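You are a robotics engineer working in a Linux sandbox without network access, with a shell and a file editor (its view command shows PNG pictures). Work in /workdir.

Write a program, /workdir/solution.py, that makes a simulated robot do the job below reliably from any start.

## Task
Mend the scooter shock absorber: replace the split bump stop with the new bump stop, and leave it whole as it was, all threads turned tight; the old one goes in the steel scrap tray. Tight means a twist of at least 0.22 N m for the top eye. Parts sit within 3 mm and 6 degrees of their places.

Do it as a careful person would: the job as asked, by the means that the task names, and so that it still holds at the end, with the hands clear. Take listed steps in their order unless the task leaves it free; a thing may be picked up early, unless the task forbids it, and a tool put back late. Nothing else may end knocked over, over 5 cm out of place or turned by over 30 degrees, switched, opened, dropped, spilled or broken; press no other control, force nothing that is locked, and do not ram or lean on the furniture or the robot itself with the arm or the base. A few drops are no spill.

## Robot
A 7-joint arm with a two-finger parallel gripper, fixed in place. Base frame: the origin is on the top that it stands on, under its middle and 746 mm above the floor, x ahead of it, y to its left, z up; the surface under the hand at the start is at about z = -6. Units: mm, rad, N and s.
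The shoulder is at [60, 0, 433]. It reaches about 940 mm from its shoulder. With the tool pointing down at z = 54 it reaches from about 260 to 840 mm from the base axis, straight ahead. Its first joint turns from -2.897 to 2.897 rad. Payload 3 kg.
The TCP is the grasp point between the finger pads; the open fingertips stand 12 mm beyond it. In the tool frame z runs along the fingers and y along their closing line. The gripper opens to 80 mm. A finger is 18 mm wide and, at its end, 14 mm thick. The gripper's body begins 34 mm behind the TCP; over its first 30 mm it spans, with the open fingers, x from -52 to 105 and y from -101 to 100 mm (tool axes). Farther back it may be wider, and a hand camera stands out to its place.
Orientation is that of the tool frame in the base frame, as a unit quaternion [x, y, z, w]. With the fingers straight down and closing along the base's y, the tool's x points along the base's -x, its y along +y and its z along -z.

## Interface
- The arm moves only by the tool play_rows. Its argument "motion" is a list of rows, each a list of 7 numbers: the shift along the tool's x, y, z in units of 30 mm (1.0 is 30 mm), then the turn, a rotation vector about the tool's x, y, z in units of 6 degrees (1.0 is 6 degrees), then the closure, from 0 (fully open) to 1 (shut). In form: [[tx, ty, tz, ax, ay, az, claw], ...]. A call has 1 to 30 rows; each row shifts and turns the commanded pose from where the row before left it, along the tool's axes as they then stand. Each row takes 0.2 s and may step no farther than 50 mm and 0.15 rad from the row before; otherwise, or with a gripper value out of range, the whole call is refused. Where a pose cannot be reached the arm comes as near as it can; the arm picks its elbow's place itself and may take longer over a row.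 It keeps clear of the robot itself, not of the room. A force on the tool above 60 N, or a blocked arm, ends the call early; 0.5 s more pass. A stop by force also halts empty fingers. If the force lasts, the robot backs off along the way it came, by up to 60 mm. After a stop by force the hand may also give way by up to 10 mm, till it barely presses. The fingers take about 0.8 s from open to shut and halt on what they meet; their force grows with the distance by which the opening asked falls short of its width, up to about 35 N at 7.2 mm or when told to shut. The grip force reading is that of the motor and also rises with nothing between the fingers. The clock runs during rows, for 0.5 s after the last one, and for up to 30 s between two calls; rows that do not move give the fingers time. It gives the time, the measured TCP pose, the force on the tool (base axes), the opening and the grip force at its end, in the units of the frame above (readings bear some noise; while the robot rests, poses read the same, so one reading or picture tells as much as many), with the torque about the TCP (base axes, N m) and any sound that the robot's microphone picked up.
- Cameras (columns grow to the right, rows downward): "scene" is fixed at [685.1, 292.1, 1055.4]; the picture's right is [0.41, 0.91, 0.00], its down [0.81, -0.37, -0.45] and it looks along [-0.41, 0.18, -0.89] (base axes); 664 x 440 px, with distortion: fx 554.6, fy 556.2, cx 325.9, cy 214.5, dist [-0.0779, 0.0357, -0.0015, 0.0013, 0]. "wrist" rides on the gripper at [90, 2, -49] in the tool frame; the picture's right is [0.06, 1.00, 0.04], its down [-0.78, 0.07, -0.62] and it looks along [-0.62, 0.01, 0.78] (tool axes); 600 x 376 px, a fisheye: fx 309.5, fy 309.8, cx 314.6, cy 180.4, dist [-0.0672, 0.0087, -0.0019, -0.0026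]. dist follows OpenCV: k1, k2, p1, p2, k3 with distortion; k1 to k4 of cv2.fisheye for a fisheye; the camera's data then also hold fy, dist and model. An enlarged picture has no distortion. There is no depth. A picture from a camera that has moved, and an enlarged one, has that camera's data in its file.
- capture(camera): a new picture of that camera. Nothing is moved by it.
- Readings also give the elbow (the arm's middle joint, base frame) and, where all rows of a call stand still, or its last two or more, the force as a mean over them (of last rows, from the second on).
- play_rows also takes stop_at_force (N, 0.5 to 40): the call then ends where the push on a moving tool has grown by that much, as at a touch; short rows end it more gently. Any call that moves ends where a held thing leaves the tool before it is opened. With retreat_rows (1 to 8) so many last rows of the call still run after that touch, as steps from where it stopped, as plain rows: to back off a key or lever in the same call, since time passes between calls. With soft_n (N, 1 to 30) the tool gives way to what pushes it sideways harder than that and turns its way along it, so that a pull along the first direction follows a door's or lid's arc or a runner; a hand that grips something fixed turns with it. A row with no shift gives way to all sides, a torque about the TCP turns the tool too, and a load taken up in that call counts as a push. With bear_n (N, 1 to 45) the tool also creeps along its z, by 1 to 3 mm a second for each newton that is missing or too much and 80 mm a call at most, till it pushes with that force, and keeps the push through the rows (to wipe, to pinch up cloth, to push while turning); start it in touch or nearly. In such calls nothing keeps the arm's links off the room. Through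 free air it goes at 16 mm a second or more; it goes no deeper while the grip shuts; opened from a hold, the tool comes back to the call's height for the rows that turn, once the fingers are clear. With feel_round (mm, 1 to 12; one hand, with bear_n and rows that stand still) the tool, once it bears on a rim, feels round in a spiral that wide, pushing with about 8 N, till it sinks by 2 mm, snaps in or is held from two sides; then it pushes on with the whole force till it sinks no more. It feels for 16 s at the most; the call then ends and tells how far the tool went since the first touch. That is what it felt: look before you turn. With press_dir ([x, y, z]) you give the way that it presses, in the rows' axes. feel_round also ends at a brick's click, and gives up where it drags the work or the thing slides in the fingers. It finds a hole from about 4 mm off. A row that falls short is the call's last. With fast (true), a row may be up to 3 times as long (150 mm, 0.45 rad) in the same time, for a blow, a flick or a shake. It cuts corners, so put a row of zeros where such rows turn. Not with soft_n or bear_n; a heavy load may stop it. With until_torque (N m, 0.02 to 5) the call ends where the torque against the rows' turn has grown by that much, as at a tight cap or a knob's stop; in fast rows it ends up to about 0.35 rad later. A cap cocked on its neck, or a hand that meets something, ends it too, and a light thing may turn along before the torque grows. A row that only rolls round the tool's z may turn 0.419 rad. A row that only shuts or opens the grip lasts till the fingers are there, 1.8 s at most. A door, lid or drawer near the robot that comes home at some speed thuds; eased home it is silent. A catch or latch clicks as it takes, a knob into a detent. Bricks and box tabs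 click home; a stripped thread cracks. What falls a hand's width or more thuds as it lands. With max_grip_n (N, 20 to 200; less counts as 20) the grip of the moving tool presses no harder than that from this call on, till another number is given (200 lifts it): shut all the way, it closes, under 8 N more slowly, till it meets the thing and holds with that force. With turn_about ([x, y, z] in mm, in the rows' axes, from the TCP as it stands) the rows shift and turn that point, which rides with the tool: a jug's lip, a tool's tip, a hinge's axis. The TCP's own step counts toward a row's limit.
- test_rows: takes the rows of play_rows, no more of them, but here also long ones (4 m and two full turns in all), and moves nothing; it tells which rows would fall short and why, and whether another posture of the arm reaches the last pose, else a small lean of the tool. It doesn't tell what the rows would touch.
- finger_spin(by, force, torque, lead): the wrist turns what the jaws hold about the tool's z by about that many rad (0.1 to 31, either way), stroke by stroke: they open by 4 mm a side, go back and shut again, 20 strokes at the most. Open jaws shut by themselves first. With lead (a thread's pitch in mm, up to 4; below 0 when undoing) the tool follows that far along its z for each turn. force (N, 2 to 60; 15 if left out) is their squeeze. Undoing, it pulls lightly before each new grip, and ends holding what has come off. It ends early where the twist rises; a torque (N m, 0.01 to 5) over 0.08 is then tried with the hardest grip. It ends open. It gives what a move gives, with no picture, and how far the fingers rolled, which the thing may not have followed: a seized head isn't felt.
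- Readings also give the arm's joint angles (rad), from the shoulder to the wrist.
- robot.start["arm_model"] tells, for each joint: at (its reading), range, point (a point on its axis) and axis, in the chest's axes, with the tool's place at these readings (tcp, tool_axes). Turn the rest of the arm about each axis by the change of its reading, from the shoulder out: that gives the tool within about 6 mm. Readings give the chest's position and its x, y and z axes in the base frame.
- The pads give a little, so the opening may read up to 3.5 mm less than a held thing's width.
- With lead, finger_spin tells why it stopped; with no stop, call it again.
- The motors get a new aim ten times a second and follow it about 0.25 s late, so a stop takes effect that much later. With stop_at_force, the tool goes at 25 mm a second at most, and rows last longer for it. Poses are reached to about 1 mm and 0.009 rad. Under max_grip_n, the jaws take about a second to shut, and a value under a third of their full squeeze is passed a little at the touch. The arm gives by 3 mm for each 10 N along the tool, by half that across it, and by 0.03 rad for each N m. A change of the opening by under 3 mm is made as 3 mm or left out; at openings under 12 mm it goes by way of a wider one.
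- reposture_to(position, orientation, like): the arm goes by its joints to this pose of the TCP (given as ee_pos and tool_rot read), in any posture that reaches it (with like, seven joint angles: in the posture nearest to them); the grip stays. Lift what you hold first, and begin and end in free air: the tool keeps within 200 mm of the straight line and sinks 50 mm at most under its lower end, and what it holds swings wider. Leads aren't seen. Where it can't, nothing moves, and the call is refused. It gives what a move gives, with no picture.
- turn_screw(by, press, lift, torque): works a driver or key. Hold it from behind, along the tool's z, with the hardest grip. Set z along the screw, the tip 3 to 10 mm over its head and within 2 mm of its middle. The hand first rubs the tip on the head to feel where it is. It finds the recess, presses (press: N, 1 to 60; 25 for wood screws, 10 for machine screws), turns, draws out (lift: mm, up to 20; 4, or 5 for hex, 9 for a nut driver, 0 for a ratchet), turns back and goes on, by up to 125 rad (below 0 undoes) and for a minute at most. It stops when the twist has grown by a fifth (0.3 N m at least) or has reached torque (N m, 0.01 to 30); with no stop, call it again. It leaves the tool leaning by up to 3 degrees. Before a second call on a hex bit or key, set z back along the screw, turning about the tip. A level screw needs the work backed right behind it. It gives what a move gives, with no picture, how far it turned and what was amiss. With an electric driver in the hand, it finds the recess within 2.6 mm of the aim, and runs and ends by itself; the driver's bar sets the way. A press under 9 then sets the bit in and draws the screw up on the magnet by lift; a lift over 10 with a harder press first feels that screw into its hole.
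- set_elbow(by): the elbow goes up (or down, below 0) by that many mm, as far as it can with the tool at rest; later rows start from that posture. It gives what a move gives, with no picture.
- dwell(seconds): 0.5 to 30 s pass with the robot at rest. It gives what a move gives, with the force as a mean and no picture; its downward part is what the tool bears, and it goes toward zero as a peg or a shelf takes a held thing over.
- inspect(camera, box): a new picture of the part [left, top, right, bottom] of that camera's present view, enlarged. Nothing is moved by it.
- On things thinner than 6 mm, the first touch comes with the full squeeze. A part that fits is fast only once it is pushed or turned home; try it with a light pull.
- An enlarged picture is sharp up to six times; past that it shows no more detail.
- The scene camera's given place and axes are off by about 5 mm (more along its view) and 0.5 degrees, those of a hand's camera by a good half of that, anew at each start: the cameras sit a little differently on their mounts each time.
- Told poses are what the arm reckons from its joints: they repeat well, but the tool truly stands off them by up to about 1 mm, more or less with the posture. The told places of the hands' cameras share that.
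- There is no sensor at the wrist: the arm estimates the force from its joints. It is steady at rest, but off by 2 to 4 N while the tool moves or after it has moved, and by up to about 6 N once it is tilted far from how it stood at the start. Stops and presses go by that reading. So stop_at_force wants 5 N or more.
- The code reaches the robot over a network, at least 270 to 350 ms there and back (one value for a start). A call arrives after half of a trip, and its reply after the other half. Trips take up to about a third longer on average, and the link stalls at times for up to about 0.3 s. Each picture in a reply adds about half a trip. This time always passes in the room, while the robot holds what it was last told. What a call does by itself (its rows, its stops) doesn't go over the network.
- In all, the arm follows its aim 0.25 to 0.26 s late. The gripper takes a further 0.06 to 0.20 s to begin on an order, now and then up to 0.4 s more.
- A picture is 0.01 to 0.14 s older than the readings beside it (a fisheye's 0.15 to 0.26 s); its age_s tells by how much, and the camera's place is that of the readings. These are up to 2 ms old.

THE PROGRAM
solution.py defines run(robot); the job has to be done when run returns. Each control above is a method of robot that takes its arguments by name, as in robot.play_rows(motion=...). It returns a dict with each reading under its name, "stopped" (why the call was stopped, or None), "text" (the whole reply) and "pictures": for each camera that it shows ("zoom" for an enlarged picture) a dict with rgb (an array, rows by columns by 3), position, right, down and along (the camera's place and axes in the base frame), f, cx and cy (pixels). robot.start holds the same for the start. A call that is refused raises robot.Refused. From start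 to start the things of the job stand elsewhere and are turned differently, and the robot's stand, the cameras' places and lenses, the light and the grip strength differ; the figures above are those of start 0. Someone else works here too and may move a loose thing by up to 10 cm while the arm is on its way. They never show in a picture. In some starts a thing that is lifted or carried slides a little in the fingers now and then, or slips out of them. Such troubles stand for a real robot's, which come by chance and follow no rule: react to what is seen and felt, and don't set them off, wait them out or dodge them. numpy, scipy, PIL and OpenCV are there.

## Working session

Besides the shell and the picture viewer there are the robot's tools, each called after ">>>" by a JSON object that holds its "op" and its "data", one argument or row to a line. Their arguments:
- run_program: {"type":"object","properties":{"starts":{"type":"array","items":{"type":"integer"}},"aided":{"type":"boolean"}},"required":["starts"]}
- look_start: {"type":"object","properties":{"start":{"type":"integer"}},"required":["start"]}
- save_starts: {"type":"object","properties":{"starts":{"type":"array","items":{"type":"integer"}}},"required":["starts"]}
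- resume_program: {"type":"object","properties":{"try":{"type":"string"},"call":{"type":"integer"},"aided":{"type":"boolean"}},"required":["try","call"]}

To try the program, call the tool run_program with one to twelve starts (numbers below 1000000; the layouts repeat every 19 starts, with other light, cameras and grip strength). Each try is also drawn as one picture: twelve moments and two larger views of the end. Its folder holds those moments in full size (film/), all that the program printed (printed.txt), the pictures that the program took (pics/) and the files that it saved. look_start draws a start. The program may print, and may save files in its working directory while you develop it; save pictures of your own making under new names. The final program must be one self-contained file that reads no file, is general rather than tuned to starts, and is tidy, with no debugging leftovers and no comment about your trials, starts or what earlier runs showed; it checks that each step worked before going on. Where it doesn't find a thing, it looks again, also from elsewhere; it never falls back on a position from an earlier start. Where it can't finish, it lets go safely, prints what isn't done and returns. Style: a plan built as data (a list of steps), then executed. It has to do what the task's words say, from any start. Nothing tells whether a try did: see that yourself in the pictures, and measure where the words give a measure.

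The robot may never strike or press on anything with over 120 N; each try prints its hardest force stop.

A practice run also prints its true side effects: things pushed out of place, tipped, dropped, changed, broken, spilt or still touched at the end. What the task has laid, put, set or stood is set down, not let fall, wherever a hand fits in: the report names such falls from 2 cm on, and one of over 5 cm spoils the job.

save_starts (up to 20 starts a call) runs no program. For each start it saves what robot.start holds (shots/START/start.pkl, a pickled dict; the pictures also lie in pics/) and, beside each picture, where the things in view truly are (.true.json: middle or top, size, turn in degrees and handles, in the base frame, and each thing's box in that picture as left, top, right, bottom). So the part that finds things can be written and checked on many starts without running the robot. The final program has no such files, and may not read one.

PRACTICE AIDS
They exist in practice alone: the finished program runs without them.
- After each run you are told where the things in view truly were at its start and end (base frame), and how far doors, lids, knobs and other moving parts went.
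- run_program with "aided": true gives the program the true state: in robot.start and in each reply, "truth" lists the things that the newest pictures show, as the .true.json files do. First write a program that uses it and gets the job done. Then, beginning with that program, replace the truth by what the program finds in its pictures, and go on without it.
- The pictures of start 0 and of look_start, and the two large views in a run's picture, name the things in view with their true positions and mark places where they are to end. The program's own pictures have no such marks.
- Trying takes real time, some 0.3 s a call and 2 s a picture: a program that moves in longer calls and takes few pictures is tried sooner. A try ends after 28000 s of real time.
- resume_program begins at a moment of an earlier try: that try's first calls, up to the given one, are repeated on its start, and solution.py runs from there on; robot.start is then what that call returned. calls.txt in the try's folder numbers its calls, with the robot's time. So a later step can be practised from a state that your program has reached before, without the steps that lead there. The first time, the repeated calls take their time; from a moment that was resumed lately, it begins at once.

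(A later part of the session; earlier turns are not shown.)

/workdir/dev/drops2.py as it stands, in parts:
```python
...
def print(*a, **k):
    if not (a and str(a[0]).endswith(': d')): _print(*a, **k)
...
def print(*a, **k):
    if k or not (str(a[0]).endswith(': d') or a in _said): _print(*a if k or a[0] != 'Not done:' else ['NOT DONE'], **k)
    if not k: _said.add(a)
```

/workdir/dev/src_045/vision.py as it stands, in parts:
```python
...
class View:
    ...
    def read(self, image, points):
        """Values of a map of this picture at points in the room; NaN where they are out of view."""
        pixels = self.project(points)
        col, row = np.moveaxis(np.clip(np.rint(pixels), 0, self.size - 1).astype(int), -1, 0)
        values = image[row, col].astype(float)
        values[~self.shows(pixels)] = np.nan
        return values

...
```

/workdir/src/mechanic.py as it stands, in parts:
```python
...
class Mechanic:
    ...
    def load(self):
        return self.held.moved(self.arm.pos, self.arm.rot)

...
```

>>> {"op": "run_program", "data": {
  "starts": [512,513,514,515,516,517,518,519,520,521,522,523]
}}

```text
start 512: the program ran to its end; ended at 1040 s after 569 calls; force stops 0; side effects: none; picture: runs/047_start512/film.png
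truly, at the start (base frame, mm): spring seat middle [292.0, 449.0, 65.0], turned 41.0 degrees; new bump stop middle [521.0, 495.0, 6.0], turned -148.0 degrees; coil spring middle [292.0, 449.0, 110.0], turned 41.0 degrees; top plate middle [292.0, 449.0, 157.0], turned 41.0 degrees; top eye middle [292.0, 449.0, 187.0], turned 41.0 degrees; scrap top [391.0, 613.0, 0.0], turned -64.0 degrees
truly, at the end (base frame, mm): spring seat middle [292.0, 449.0, 65.0], turned 41.0 degrees; coil spring middle [292.0, 448.0, 110.0], turned 36.0 degrees; top plate middle [292.0, 449.0, 156.0], turned 38.0 degrees; top eye middle [292.0, 449.0, 187.0], turned 45.0 degrees; split bump stop middle [394.0, 619.0, 10.0], turned 39.0 degrees; scrap top [391.0, 614.0, 0.0], turned -64.0 degrees; steel scrap tray middle [391.0, 614.0, 8.0], turned -64.0 degrees; leaflet middle [95.0, 648.0, 123.0], turned 34.0 degrees
The shock absorber is mended.

start 513: the program ran to its end; ended at 1157 s after 603 calls; force stops 0; side effects: none; picture: runs/047_start513/film.png
truly, at the start (base frame, mm): spring seat middle [219.0, 372.0, 61.0], turned 49.0 degrees; new bump stop middle [250.0, 476.0, 3.0], turned 123.0 degrees; dust sleeve middle [219.0, 372.0, 101.0], turned 49.0 degrees; coil spring middle [219.0, 372.0, 106.0], turned 49.0 degrees; top plate middle [219.0, 372.0, 151.0], turned 49.0 degrees; top eye middle [219.0, 372.0, 181.0], turned 49.0 degrees; scrap top [381.0, 664.0, -3.0], turned 31.0 degrees
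truly, at the end (base frame, mm): spring seat middle [219.0, 372.0, 61.0], turned 49.0 degrees; coil spring middle [220.0, 373.0, 106.0], turned 44.0 degrees; top plate middle [218.0, 372.0, 151.0], turned 63.0 degrees; top eye middle [219.0, 372.0, 181.0], turned 49.0 degrees; split bump stop middle [383.0, 667.0, 7.0], turned 12.0 degrees; scrap top [381.0, 664.0, -3.0], turned 31.0 degrees; leaflet middle [80.0, 530.0, 132.0], turned 47.0 degrees; steel scrap tray middle [381.0, 664.0, 6.0], turned 31.0 degrees
The shock absorber is mended.

start 514: the program ran to its end; ended at 1173 s after 623 calls; force stops 0; side effects: none; picture: runs/047_start514/film.png
truly, at the start (base frame, mm): spring seat middle [259.0, 435.0, 66.0], turned 40.0 degrees; new bump stop middle [359.0, 384.0, 8.0], turned 151.0 degrees; coil spring middle [259.0, 435.0, 111.0], turned 40.0 degrees; top plate middle [259.0, 435.0, 157.0], turned 40.0 degrees; top eye middle [259.0, 435.0, 188.0], turned 79.0 degrees; scrap top [382.0, 715.0, 2.0], turned 38.0 degrees; leaflet middle [34.0, 516.0, 127.0], turned 53.0 degrees
truly, at the end (base frame, mm): spring seat middle [259.0, 435.0, 66.0], turned 39.0 degrees; coil spring middle [261.0, 435.0, 111.0], turned -40.0 degrees; top plate middle [259.0, 434.0, 157.0], turned 41.0 degrees; top eye middle [259.0, 435.0, 187.0], turned 41.0 degrees; split bump stop middle [387.0, 729.0, 12.0], turned 39.0 degrees; scrap top [383.0, 715.0, 2.0], turned 38.0 degrees; leaflet middle [34.0, 516.0, 127.0], turned 53.0 degrees; steel scrap tray middle [383.0, 715.0, 10.0], turned 38.0 degrees
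fit the coil spring: the part slipped out of the fingers
fit the coil spring: the coil spring was not found
The shock absorber is mended.

start 515: the program ran to its end; ended at 1235 s after 619 calls; force stops 0; side effects: none; picture: runs/047_start515/film.png
truly, at the start (base frame, mm): spring seat middle [175.0, 371.0, 56.0], turned 41.0 degrees; new bump stop middle [276.0, 514.0, 1.0], turned 111.0 degrees; dust sleeve middle [175.0, 371.0, 94.0], turned 41.0 degrees; coil spring middle [175.0, 371.0, 97.0], turned 41.0 degrees; top plate middle [175.0, 371.0, 140.0], turned 41.0 degrees; top eye middle [175.0, 371.0, 169.0], turned -79.0 degrees; scrap top [320.0, 384.0, -3.0], turned 63.0 degrees; leaflet middle [29.0, 490.0, 122.0], turned 42.0 degrees
truly, at the end (base frame, mm): spring seat middle [175.0, 371.0, 56.0], turned 42.0 degrees; dust sleeve middle [175.0, 372.0, 94.0], turned 48.0 degrees; coil spring middle [175.0, 371.0, 97.0], turned 87.0 degrees; top plate middle [175.0, 371.0, 140.0], turned 72.0 degrees; top eye middle [175.0, 371.0, 168.0], turned 42.0 degrees; split bump stop middle [324.0, 393.0, 5.0], turned 32.0 degrees; scrap top [320.0, 384.0, -3.0], turned 63.0 degrees; leaflet middle [29.0, 490.0, 122.0], turned 42.0 degrees; steel scrap tray middle [320.0, 384.0, 5.0], turned 63.0 degrees
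fit the coil spring: the part slipped out of the fingers
The shock absorber is mended.

start 516: the program ran to its end; ended at 1107 s after 556 calls; force stops 0; side effects: none; picture: runs/047_start516/film.png
truly, at the start (base frame, mm): spring seat middle [175.0, 408.0, 56.0], turned 48.0 degrees; new bump stop middle [317.0, 335.0, -1.0], turned 29.0 degrees; dust sleeve middle [175.0, 408.0, 96.0], turned 48.0 degrees; coil spring middle [175.0, 408.0, 100.0], turned 48.0 degrees; top plate middle [175.0, 408.0, 144.0], turned 48.0 degrees; top eye middle [175.0, 408.0, 173.0], turned 48.0 degrees; scrap top [358.0, 527.0, -6.0], turned -50.0 degrees
truly, at the end (base frame, mm): spring seat middle [175.0, 409.0, 56.0], turned 48.0 degrees; coil spring middle [177.0, 409.0, 100.0], turned 75.0 degrees; top plate middle [175.0, 408.0, 144.0], turned 74.0 degrees; top eye middle [175.0, 408.0, 173.0], turned -131.0 degrees; split bump stop middle [364.0, 537.0, 3.0], turned -13.0 degrees; scrap top [359.0, 528.0, -6.0], turned -50.0 degrees; leaflet middle [-2.0, 637.0, 125.0], turned 53.0 degrees; steel scrap tray middle [359.0, 528.0, 2.0], turned -50.0 degrees
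put the split bump stop in the scrap tray: the part slipped out of the fingers
fit the dust sleeve: the part slipped out of the fingers
The shock absorber is mended.

start 517: the program ran to its end; ended at 1103 s after 547 calls; force stops 0; side effects: none; picture: runs/047_start517/film.png
truly, at the start (base frame, mm): spring seat middle [283.0, 281.0, 59.0], turned 40.0 degrees; new bump stop middle [335.0, 391.0, 1.0], turned -155.0 degrees; dust sleeve middle [283.0, 281.0, 99.0], turned 40.0 degrees; coil spring middle [283.0, 281.0, 103.0], turned 40.0 degrees; top plate middle [283.0, 281.0, 148.0], turned 40.0 degrees; top eye middle [283.0, 281.0, 177.0], turned 40.0 degrees; scrap top [508.0, 321.0, -4.0], turned 104.0 degrees; leaflet middle [89.0, 494.0, 128.0], turned 26.0 degrees
truly, at the end (base frame, mm): spring seat middle [283.0, 281.0, 59.0], turned 40.0 degrees; coil spring middle [283.0, 282.0, 103.0], turned 45.0 degrees; top plate middle [284.0, 281.0, 148.0], turned 36.0 degrees; top eye middle [283.0, 281.0, 177.0], turned 41.0 degrees; split bump stop middle [515.0, 325.0, 5.0], turned 18.0 degrees; scrap top [508.0, 321.0, -4.0], turned 104.0 degrees; steel scrap tray middle [508.0, 321.0, 4.0], turned 104.0 degrees; leaflet middle [89.0, 494.0, 128.0], turned 26.0 degrees
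The shock absorber is mended.

start 518: the program ran to its end; ended at 1213 s after 618 calls; force stops 0; side effects: none; picture: runs/047_start518/film.png
truly, at the start (base frame, mm): spring seat middle [303.0, 276.0, 55.0], turned 39.0 degrees; new bump stop middle [433.0, 443.0, -1.0], turned -39.0 degrees; dust sleeve middle [303.0, 276.0, 93.0], turned 39.0 degrees; coil spring middle [303.0, 276.0, 97.0], turned 39.0 degrees; top plate middle [303.0, 276.0, 140.0], turned 39.0 degrees; top eye middle [303.0, 276.0, 169.0], turned 39.0 degrees; scrap top [532.0, 337.0, -6.0], turned 9.0 degrees
truly, at the end (base frame, mm): spring seat middle [303.0, 277.0, 55.0], turned 40.0 degrees; dust sleeve middle [303.0, 277.0, 93.0], turned 38.0 degrees; coil spring middle [304.0, 277.0, 97.0], turned 44.0 degrees; top plate middle [303.0, 276.0, 140.0], turned 41.0 degrees; top eye middle [303.0, 276.0, 169.0], turned 41.0 degrees; split bump stop middle [537.0, 344.0, 3.0], turned 22.0 degrees; scrap top [532.0, 337.0, -6.0], turned 9.0 degrees; steel scrap tray middle [532.0, 337.0, 2.0], turned 9.0 degrees
The shock absorber is mended.

start 519: the program ran to its end; ended at 1105 s after 558 calls; force stops 0; side effects: none; picture: runs/047_start519/film.png
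truly, at the start (base frame, mm): spring seat middle [277.0, 506.0, 60.0], turned 41.0 degrees; new bump stop middle [293.0, 442.0, 3.0], turned -140.0 degrees; dust sleeve middle [277.0, 506.0, 99.0], turned 41.0 degrees; coil spring middle [277.0, 506.0, 103.0], turned 41.0 degrees; top plate middle [277.0, 506.0, 148.0], turned 41.0 degrees; top eye middle [277.0, 506.0, 177.0], turned 41.0 degrees; scrap top [418.0, 668.0, -2.0], turned -105.0 degrees
truly, at the end (base frame, mm): spring seat middle [277.0, 506.0, 60.0], turned 41.0 degrees; dust sleeve middle [277.0, 506.0, 99.0], turned 37.0 degrees; coil spring middle [277.0, 506.0, 103.0], turned 37.0 degrees; top plate middle [277.0, 506.0, 148.0], turned 33.0 degrees; top eye middle [277.0, 506.0, 177.0], turned 42.0 degrees; split bump stop middle [421.0, 678.0, 7.0], turned 38.0 degrees; scrap top [418.0, 669.0, -2.0], turned -105.0 degrees; leaflet middle [83.0, 755.0, 120.0], turned 52.0 degrees; steel scrap tray middle [418.0, 669.0, 6.0], turned -105.0 degrees
The shock absorber is mended.

start 520: the program ran to its end; ended at 1095 s after 543 calls; force stops 0; side effects: none; picture: runs/047_start520/film.png
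truly, at the start (base frame, mm): spring seat middle [196.0, 340.0, 56.0], turned 43.0 degrees; new bump stop middle [445.0, 502.0, 4.0], turned -142.0 degrees; coil spring middle [196.0, 340.0, 97.0], turned 43.0 degrees; top plate middle [196.0, 340.0, 139.0], turned 43.0 degrees; top eye middle [196.0, 340.0, 167.0], turned 27.0 degrees; scrap top [295.0, 271.0, -1.0], turned 54.0 degrees; leaflet middle [120.0, 591.0, 123.0], turned 41.0 degrees; steel scrap tray middle [295.0, 271.0, 7.0], turned 54.0 degrees
truly, at the end (base frame, mm): spring seat middle [196.0, 340.0, 56.0], turned 43.0 degrees; coil spring middle [197.0, 340.0, 97.0], turned 38.0 degrees; top plate middle [196.0, 340.0, 138.0], turned 58.0 degrees; top eye middle [196.0, 340.0, 166.0], turned 45.0 degrees; split bump stop middle [311.0, 257.0, 7.0], turned -21.0 degrees; scrap top [295.0, 271.0, -1.0], turned 54.0 degrees; steel scrap tray middle [295.0, 271.0, 7.0], turned 54.0 degrees
The shock absorber is mended.

start 521: the program ran to its end; ended at 1172 s after 631 calls; force stops 0; side effects: none; picture: runs/047_start521/film.png
truly, at the start (base frame, mm): spring seat middle [262.0, 387.0, 58.0], turned 50.0 degrees; new bump stop middle [426.0, 481.0, 6.0], turned -125.0 degrees; dust sleeve middle [262.0, 387.0, 94.0], turned 50.0 degrees; coil spring middle [262.0, 387.0, 98.0], turned 50.0 degrees; top plate middle [262.0, 387.0, 138.0], turned 50.0 degrees; top eye middle [262.0, 387.0, 165.0], turned 50.0 degrees; scrap top [493.0, 593.0, 1.0], turned -64.0 degrees; leaflet middle [146.0, 604.0, 127.0], turned 59.0 degrees
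truly, at the end (base frame, mm): spring seat middle [262.0, 387.0, 58.0], turned 50.0 degrees; dust sleeve middle [263.0, 387.0, 94.0], turned 47.0 degrees; coil spring middle [263.0, 386.0, 98.0], turned -57.0 degrees; top plate middle [262.0, 388.0, 138.0], turned 27.0 degrees; top eye middle [262.0, 387.0, 165.0], turned 51.0 degrees; split bump stop middle [497.0, 599.0, 10.0], turned 55.0 degrees; scrap top [493.0, 593.0, 1.0], turned -64.0 degrees; leaflet middle [146.0, 604.0, 127.0], turned 59.0 degrees
fit the coil spring: the part slipped out of the fingers
fit the top plate: the part slipped out of the fingers
The shock absorber is mended.

start 522: the program ran to its end; ended at 1133 s after 600 calls; force stops 0; side effects: none; picture: runs/047_start522/film.png
truly, at the start (base frame, mm): spring seat middle [105.0, 429.0, 61.0], turned 50.0 degrees; new bump stop middle [100.0, 572.0, 4.0], turned -43.0 degrees; coil spring middle [105.0, 429.0, 104.0], turned 50.0 degrees; top plate middle [105.0, 429.0, 148.0], turned 50.0 degrees; top eye middle [105.0, 429.0, 177.0], turned 50.0 degrees; scrap top [328.0, 579.0, -1.0], turned -154.0 degrees; leaflet middle [-61.0, 594.0, 139.0], turned 49.0 degrees
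truly, at the end (base frame, mm): spring seat middle [105.0, 429.0, 61.0], turned 50.0 degrees; coil spring middle [105.0, 429.0, 104.0], turned 55.0 degrees; top plate middle [105.0, 429.0, 148.0], turned 57.0 degrees; top eye middle [105.0, 429.0, 177.0], turned 51.0 degrees; split bump stop middle [333.0, 588.0, 8.0], turned 26.0 degrees; scrap top [328.0, 579.0, -1.0], turned -154.0 degrees; leaflet middle [-61.0, 594.0, 139.0], turned 49.0 degrees; steel scrap tray middle [328.0, 579.0, 7.0], turned -154.0 degrees
The shock absorber is mended.

start 523: the program ran to its end; ended at 1043 s after 537 calls; force stops 0; side effects: none; picture: runs/047_start523/film.png
truly, at the start (base frame, mm): spring seat middle [146.0, 421.0, 57.0], turned 51.0 degrees; new bump stop middle [99.0, 514.0, 3.0], turned -153.0 degrees; dust sleeve middle [146.0, 421.0, 95.0], turned 51.0 degrees; coil spring middle [146.0, 421.0, 99.0], turned 51.0 degrees; top plate middle [146.0, 421.0, 141.0], turned 51.0 degrees; top eye middle [146.0, 421.0, 169.0], turned 51.0 degrees; scrap top [228.0, 568.0, -2.0], turned -173.0 degrees; steel scrap tray middle [228.0, 568.0, 6.0], turned -173.0 degrees; leaflet middle [-89.0, 622.0, 130.0], turned 39.0 degrees
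truly, at the end (base frame, mm): spring seat middle [145.0, 422.0, 57.0], turned 51.0 degrees; dust sleeve middle [146.0, 422.0, 95.0], turned 51.0 degrees; coil spring middle [146.0, 423.0, 99.0], turned 52.0 degrees; top plate middle [146.0, 421.0, 141.0], turned 44.0 degrees; top eye middle [146.0, 421.0, 169.0], turned 52.0 degrees; split bump stop middle [234.0, 574.0, 7.0], turned 39.0 degrees; scrap top [228.0, 568.0, -2.0], turned -173.0 degrees; steel scrap tray middle [228.0, 568.0, 6.0], turned -173.0 degrees; leaflet middle [-89.0, 622.0, 130.0], turned 39.0 degrees
The shock absorber is mended.
```

```bash
cd /workdir; cat dev/t30.py; cat dev/t50.py; ls runs/047_start514 | head; python3 dev/t30.py 047; python3 dev/t50.py 047; tail -3 runs/047_start514/calls.txt | cut -c1-300; cat runs/047_start514/printed.txt
```

```text
"""contact sheet per run: ring on new stop, sleeve on, finished top, end scene"""
import sys,glob,json,cv2,numpy as np
rows=[]
for d in sorted(glob.glob(f'/workdir/runs/{sys.argv[1]}_*')):
    Z=[(f,json.load(open(f[:-3]+'json'))) for f in sorted(glob.glob(d+'/pics/*_zoom.png'),key=lambda f:int(f.split('/')[-1].split('_')[0]))]
    while Z and Z[-1][1]['position'][2]>400: Z.pop()
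    try:
        last=np.array(Z[-1][1]['position']); f0=Z[-1][1]['f']
        near=[(f,j) for f,j in Z if np.linalg.norm((np.array(j['position'])-last)[:2])<10]
        i=[m for m,(f,j) in enumerate(near) if j['f']>1.5*f0][-1]
        k=([m for m in range(i+1,len(near)) if 1.07*f0<near[m][1]['f']<1.4*f0 and near[m][1]['cy']>Z[-1][1]['cy']+110] or [i])[-1]
    except IndexError: print('no pictures',d); continue
    ims=[cv2.resize(cv2.imread(f),(170,170),interpolation=cv2.INTER_AREA) for f in (near[i][0],near[k][0],Z[-1][0])]
    e=cv2.imread(sorted(glob.glob(d+'/film/*'))[-1]); ims.append(cv2.resize(e,(256,170),interpolation=cv2.INTER_AREA))
    r=np.hstack(ims); cv2.putText(r,d.split('start')[1],(3,18),0,0.6,(0,255,0),2); rows.append(r)
if len(rows)%2: rows.append(rows[0]*0)
cv2.imwrite(f'/workdir/dev/end_{sys.argv[1]}.png',np.vstack([np.hstack(rows[i:i+2]) for i in range(0,len(rows),2)]))
"""all arm contacts in the logs"""
import glob,re,sys,pickle,numpy as np
for f in sorted(sum([glob.glob(f'/workdir/runs/{p}_*/log.txt') for p in sys.argv[1:]],[])):
    step=ctx='';seen={};tip=None
    for l in open(f):
        if '# STEP ' in l: step=l.split('STEP ')[1].split(' call')[0]
        if '# > ' in l: ctx=l.split()[2]
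        if 'SURVEY tip' in l: tip=np.array(eval(l.split()[3]))
        m=re.search(r'the ([a-z\' ]+) (leant on|struck|rammed) ([a-z\' ]+),(?:up to|with) (\d+) N',l)
        if m and int(m[4])>seen.get((step,ctx),(0,))[0]:
            p=np.array(eval(re.search(r' p=(\S+)',l)[1])); seen[step,ctx]=(int(m[4]),m[1],m[3],l.split()[0],p.round().tolist(),None if tip is None else (p-tip).round().tolist(),re.search(r' y=\S+ tl=\S+',l)[0])
    for k,v in seen.items(): print(f.split('/')[3],*k,*v)
calls.txt
film
film.png
pics
printed.txt
solution.py
621 1171.9 s capture
622 1172.4 s inspect
623 1173.0 s inspect
fit the coil spring: the part slipped out of the fingers
fit the coil spring: the coil spring was not found
The shock absorber is mended.
```

View /workdir/dev/end_047.png

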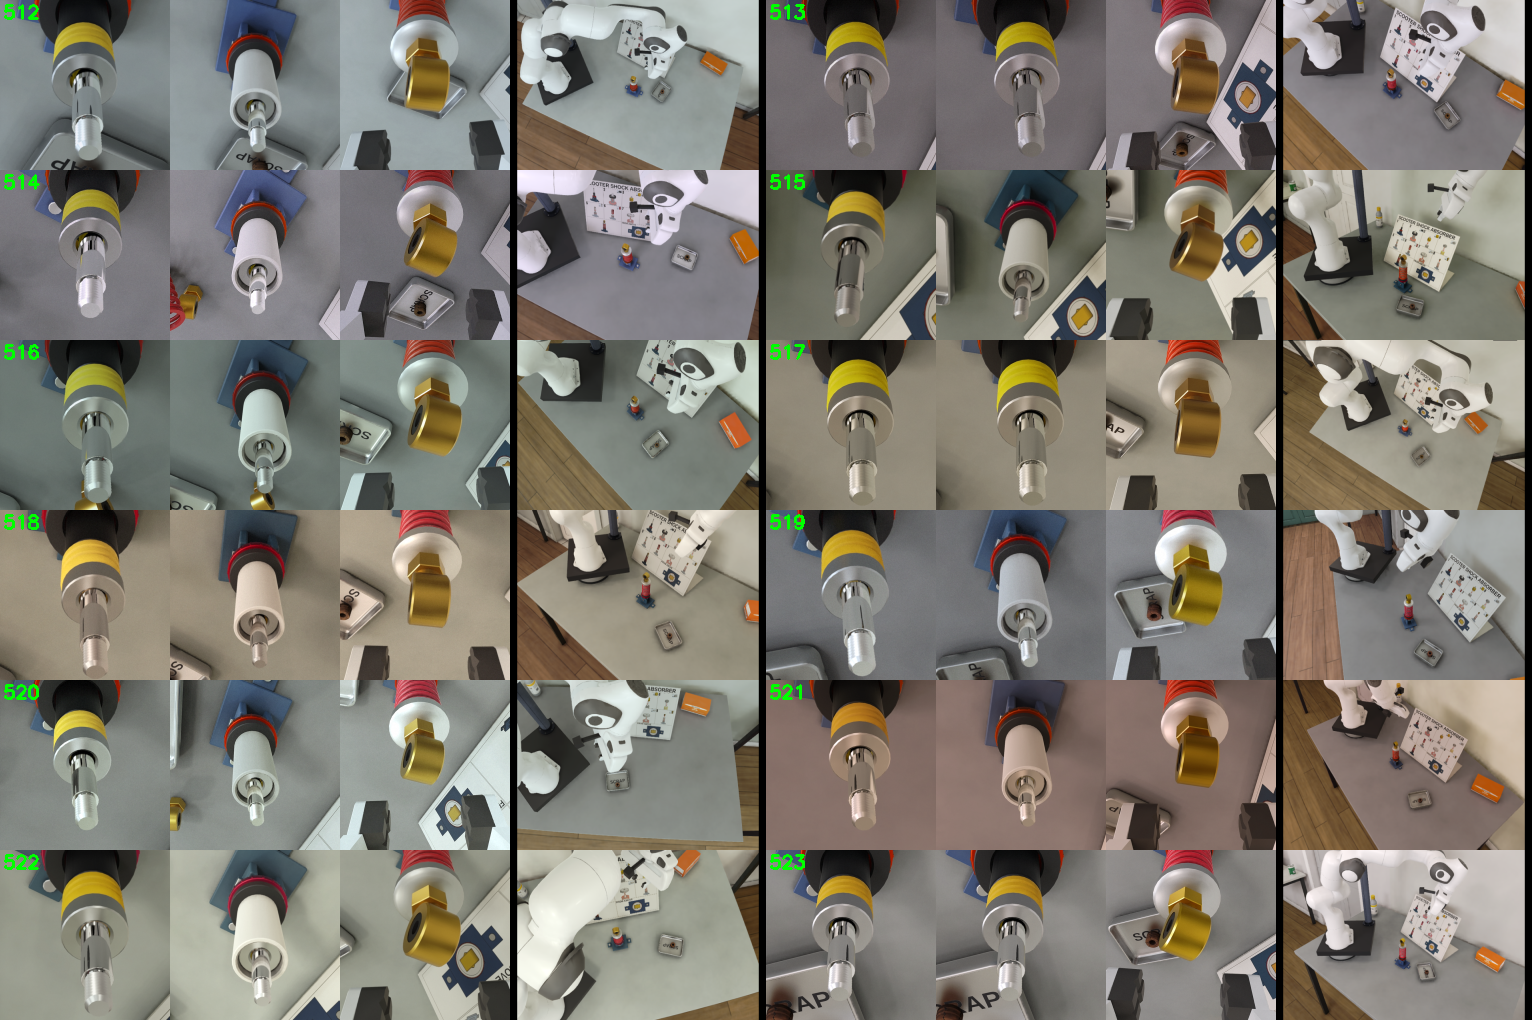

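View /workdir/runs/047_start514/film.png

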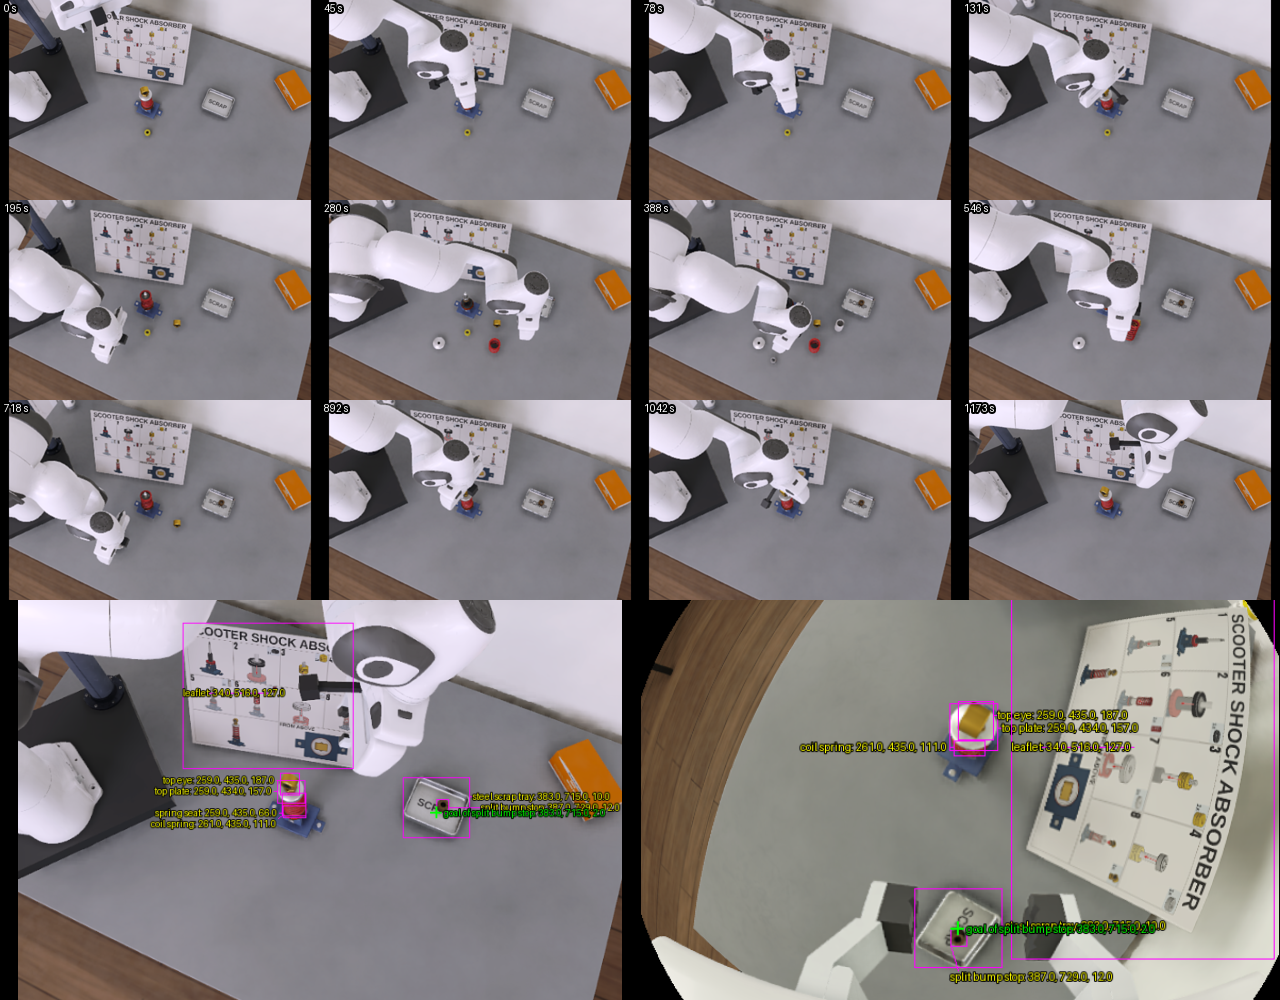

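```bash
cd /workdir && cat > dev/t64.py <<'EOF'
import sys,glob,json,cv2,numpy as np
rows=[]
for d in sys.argv[1:]:
    Z=[(f,json.load(open(f[:-3]+'json'))) for f in sorted(glob.glob(f'/workdir/runs/{d}/pics/*_zoom.png'),key=lambda f:int(f.split('/')[-1].split('_')[0]))]
    while Z and Z[-1][1]['position'][2]>400: Z.pop()
    last=np.array(Z[-1][1]['position']); f0=Z[-1][1]['f']
    near=[(f,j) for f,j in Z if np.linalg.norm((np.array(j['position'])-last)[:2])<10]
    i=[m for m,(f,j) in enumerate(near) if j['f']>1.5*f0][-1]
    r=np.hstack([cv2.resize(cv2.imread(f),(150,150),interpolation=cv2.INTER_AREA) for f,_ in near[i:i+8]]); cv2.putText(r,d.split('start')[1],(3,18),0,0.6,(0,255,0),2); rows.append(r)
cv2.imwrite('/workdir/dev/o.png',np.vstack(rows))
EOF
python3 dev/t64.py 047_start513 047_start517 047_start523; cat dev/t40.py; cd dev; python3 t40.py 043 | cut -c1-200 | head -14
```

```text
"""true offsets of the stack at the end (aided runs)"""
import sys,glob,pickle,numpy as np
for pre in sys.argv[1:]:
  for d in sorted(glob.glob(f'/workdir/runs/{pre}_*')):
    fs=sorted(glob.glob(d+'/c*.pkl'),key=lambda f:int(f.split('/')[-1][1:-4]))
    if len(fs)<40: continue
    first={};last={}
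    for f in fs[:12]:
        for t in pickle.load(open(f,'rb'))['truth'] or []: first.setdefault(t['name'],t)
    for f in fs[-30:]:
        for t in pickle.load(open(f,'rb'))['truth'] or []: last[t['name']]=t
    out=[]
    for n in ('spring seat','dust sleeve','coil spring','top plate','top eye'):
        if n in last and 'top eye' in last:
            o=np.array(last[n]['centre'])-last['top eye']['centre']
            dz=last[n]['centre'][2]-first[n]['centre'][2] if n in first else np.nan
            out.append(f"{n.split()[1]} {o[0]:.1f},{o[1]:.1f},{dz:.1f} t{last[n]['tilt']}")
    print(d.split('/')[-1],' | '.join(out))
043_start0 seat -1.0,0.0,0.0 t0 | sleeve 0.0,0.0,nan t0 | spring 1.0,1.0,0.0 t0 | plate 0.0,-1.0,0.0 t0 | eye 0.0,0.0,0.0 t0
043_start1 seat -126.0,-76.0,0.0 t0 | sleeve 224.0,123.0,-92.0 t90 | spring 80.0,-56.0,-73.0 t0 | plate -42.0,-253.0,-152.0 t0 | eye 0.0,0.0,-165.0 t0
043_start14 seat -58.0,132.0,0.0 t0 | sleeve -71.0,95.0,291.0 t90 | spring -113.0,-4.0,-75.0 t0 | plate 107.0,67.0,-157.0 t0 | eye 0.0,0.0,-169.0 t0
043_start28 seat 0.0,0.0,0.0 t0 | sleeve 0.0,-1.0,nan t0 | spring -1.0,-1.0,0.0 t0 | plate -1.0,0.0,0.0 t0 | eye 0.0,0.0,0.0 t0
043_start3 seat 0.0,0.0,0.0 t0 | sleeve 0.0,0.0,0.0 t0 | spring 1.0,0.0,0.0 t0 | plate 0.0,1.0,0.0 t0 | eye 0.0,0.0,0.0 t0
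043_start34 seat 0.0,0.0,0.0 t0 | sleeve 1.0,0.0,0.0 t0 | spring 1.0,1.0,0.0 t0 | plate 0.0,0.0,0.0 t0 | eye 0.0,0.0,0.0 t0
043_start4 seat -64.0,132.0,0.0 t0 | sleeve 181.0,43.0,nan t0 | spring 73.0,-56.0,-72.0 t0 | plate 88.0,35.0,-150.0 t0 | eye 0.0,0.0,-170.0 t86
043_start509 seat 0.0,1.0,0.0 t0 | sleeve 0.0,0.0,nan t0 | spring 0.0,-1.0,0.0 t0 | plate 0.0,0.0,0.0 t0 | eye 0.0,0.0,0.0 t0
043_start54 seat 0.0,0.0,0.0 t0 | sleeve 0.0,0.0,0.0 t0 | spring -1.0,0.0,0.0 t0 | plate 0.0,0.0,0.0 t0 | eye 0.0,0.0,-2.0 t0
043_start55 seat 0.0,0.0,-1.0 t0 | sleeve 0.0,-1.0,nan t0 | spring -1.0,-1.0,0.0 t0 | plate 0.0,0.0,-1.0 t0 | eye 0.0,0.0,-1.0 t0
043_start56 seat 0.0,0.0,0.0 t0 | sleeve 1.0,1.0,nan t0 | spring 1.0,0.0,0.0 t0 | plate 1.0,0.0,-1.0 t0 | eye 0.0,0.0,0.0 t0
043_start8 seat 0.0,1.0,0.0 t0 | sleeve 1.0,1.0,0.0 t0 | spring 0.0,2.0,0.0 t0 | plate 0.0,0.0,0.0 t0 | eye 0.0,0.0,0.0 t0
```

View /workdir/dev/o.png

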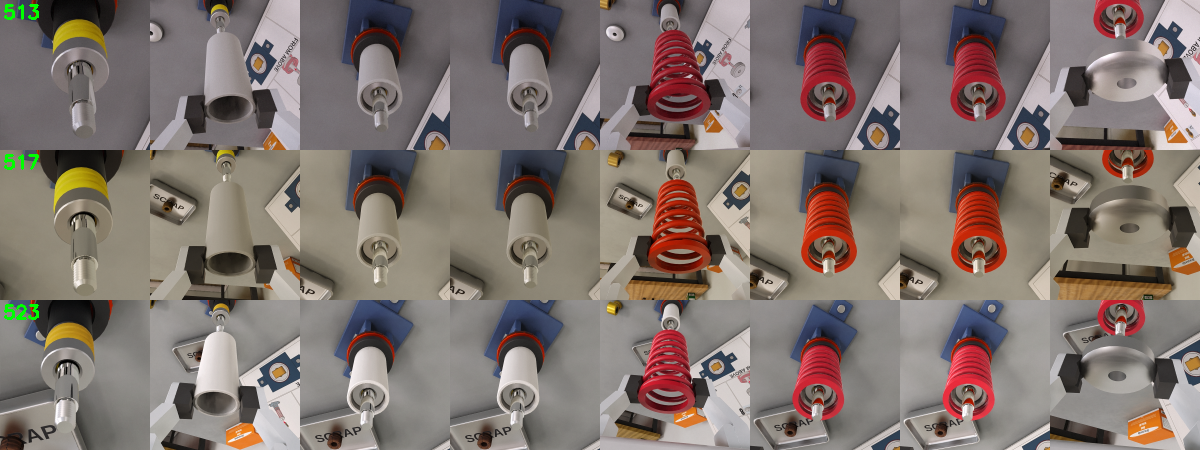

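```bash
cd /workdir; cat > dev/t65.py <<'EOF'
import sys,glob,pickle,numpy as np,re
for pre in sys.argv[1:]:
  for d in sorted(glob.glob(f'/workdir/runs/{pre}_*')):
    try:
        if 'mended' not in open(d+'/printed.txt').read(): continue
    except OSError: continue
    fs=sorted(glob.glob(d+'/c*.pkl'),key=lambda f:int(f.split('/')[-1][1:-4]))
    first={};last={}
    for f in fs[:12]:
        for t in pickle.load(open(f,'rb'))['truth'] or []: first.setdefault(t['name'],t)
    for f in fs[-30:]:
        for t in pickle.load(open(f,'rb'))['truth'] or []: last[t['name']]=t
    L=open(d+'/log.txt').read()
    print(d.split('/')[-1],'plate',first['top plate']['yaw'],'eye',first['top eye']['yaw'],'->',last['top eye']['yaw'],'ROD',re.findall(r'ROD\S+ top eye.* yaw (\S+) tilt \S+\n',L),'BORNE',[(round(float(a),2),b) for a,b in re.findall(r'BORNE (\S+) yaw (\S+)',L)])
EOF
python3 dev/t65.py 034 042 043 | tr -d "'" | cut -c1-210
```

```text
034_start11082 plate 39.0 eye 39.0 -> 41.0 ROD [39, 124, -170, 41] BORNE [(0.54, -21.9), (0.59, -131.8)]
034_start218 plate 50.0 eye 50.0 -> -130.0 ROD [50, 144, 118, -130] BORNE [(0.5, -99.5), (0.62, -128.0)]
034_start238 plate 51.0 eye 51.0 -> 52.0 ROD [51, -101, -87, 52] BORNE [(0.55, -139.6), (0.51, -125.2)]
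034_start281 plate 46.0 eye 46.0 -> 47.0 ROD [46, -102, 47] BORNE [(0.62, -126.3)]
034_start294 plate 50.0 eye 50.0 -> 51.0 ROD [50, -96, -57, 51] BORNE [(0.54, 16.2), (0.55, -123.4)]
034_start33 plate 49.0 eye 49.0 -> 50.0 ROD [49, 70, -147, 50] BORNE [(0.59, -89.7), (0.56, -126.0)]
034_start332 plate 50.0 eye 50.0 -> 51.0 ROD [50, -36, -60, 51] BORNE [(0.55, -101.1), (0.55, -125.1)]
034_start34 plate 46.0 eye 46.0 -> 47.0 ROD [46, -102, 47] BORNE [(0.66, -128.0)]
034_start370 plate 50.0 eye 50.0 -> 51.0 ROD [50, -96, -58, 51] BORNE [(0.61, 16.7), (0.64, -126.6)]
034_start389 plate 50.0 eye 50.0 -> 51.0 ROD [50, -96, -62, -80, -57, 51] BORNE [(0.55, 20.5), (0.49, -106.8), (0.66, 32.3), (0.41, -124.9)]
034_start7078 plate 51.0 eye 51.0 -> 50.0 ROD [51, -101, -87, 50] BORNE [(0.59, -138.4), (0.66, -130.2)]
042_start109 plate 49.0 eye 49.0 -> 50.0 ROD [49, -156, -148, 50] BORNE [(0.42, -135.5), (0.56, -126.3)]
042_start140 plate 43.0 eye 27.0 -> 44.0 ROD [27, -111, -67, 44] BORNE [(0.68, 2.6), (0.57, -131.0)]
042_start502 plate 50.0 eye 50.0 -> 51.0 ROD [50, -117, -64, 51] BORNE [(0.75, 0.6), (0.51, -119.6)]
042_start509 plate 46.0 eye 46.0 -> 47.0 ROD [46, -102, 47] BORNE [(0.41, -128.8)]
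043_start0 plate 49.0 eye 49.0 -> 49.0 ROD [49, -113, -60, -68, 49] BORNE [(0.59, 0.9), (0.65, -119.3), (0.66, -129.3)]
043_start28 plate 50.0 eye 50.0 -> 51.0 ROD [50, -96, -59, 51] BORNE [(0.6, 18.9), (0.49, -124.8)]
043_start3 plate 48.0 eye 48.0 -> -131.0 ROD [48, 74, -119, -131] BORNE [(0.76, -113.3), (0.58, -130.1)]
043_start34 plate 46.0 eye 46.0 -> 47.0 ROD [46, 33, -102, 47] BORNE [(0.57, -127.4)]
043_start509 plate 46.0 eye 46.0 -> 47.0 ROD [46, -102, 47] BORNE [(0.69, -134.1)]
043_start54 plate -2.0 eye 25.0 -> -1.0 ROD [25, -165, -27, -1] BORNE [(0.43, -134.5), (0.63, -173.6)]
043_start55 plate 40.0 eye -108.0 -> 41.0 ROD [-108, 48, 127, 41] BORNE [(0.57, -33.5), (0.65, -134.0)]
043_start56 plate 41.0 eye 41.0 -> 42.0 ROD [41, -117, 18, 42] BORNE [(0.53, -89.2), (0.48, -134.4)]
043_start8 plate 50.0 eye 50.0 -> 51.0 ROD [50, -117, -73, 51] BORNE [(0.62, 10.3), (0.51, -129.1)]
```

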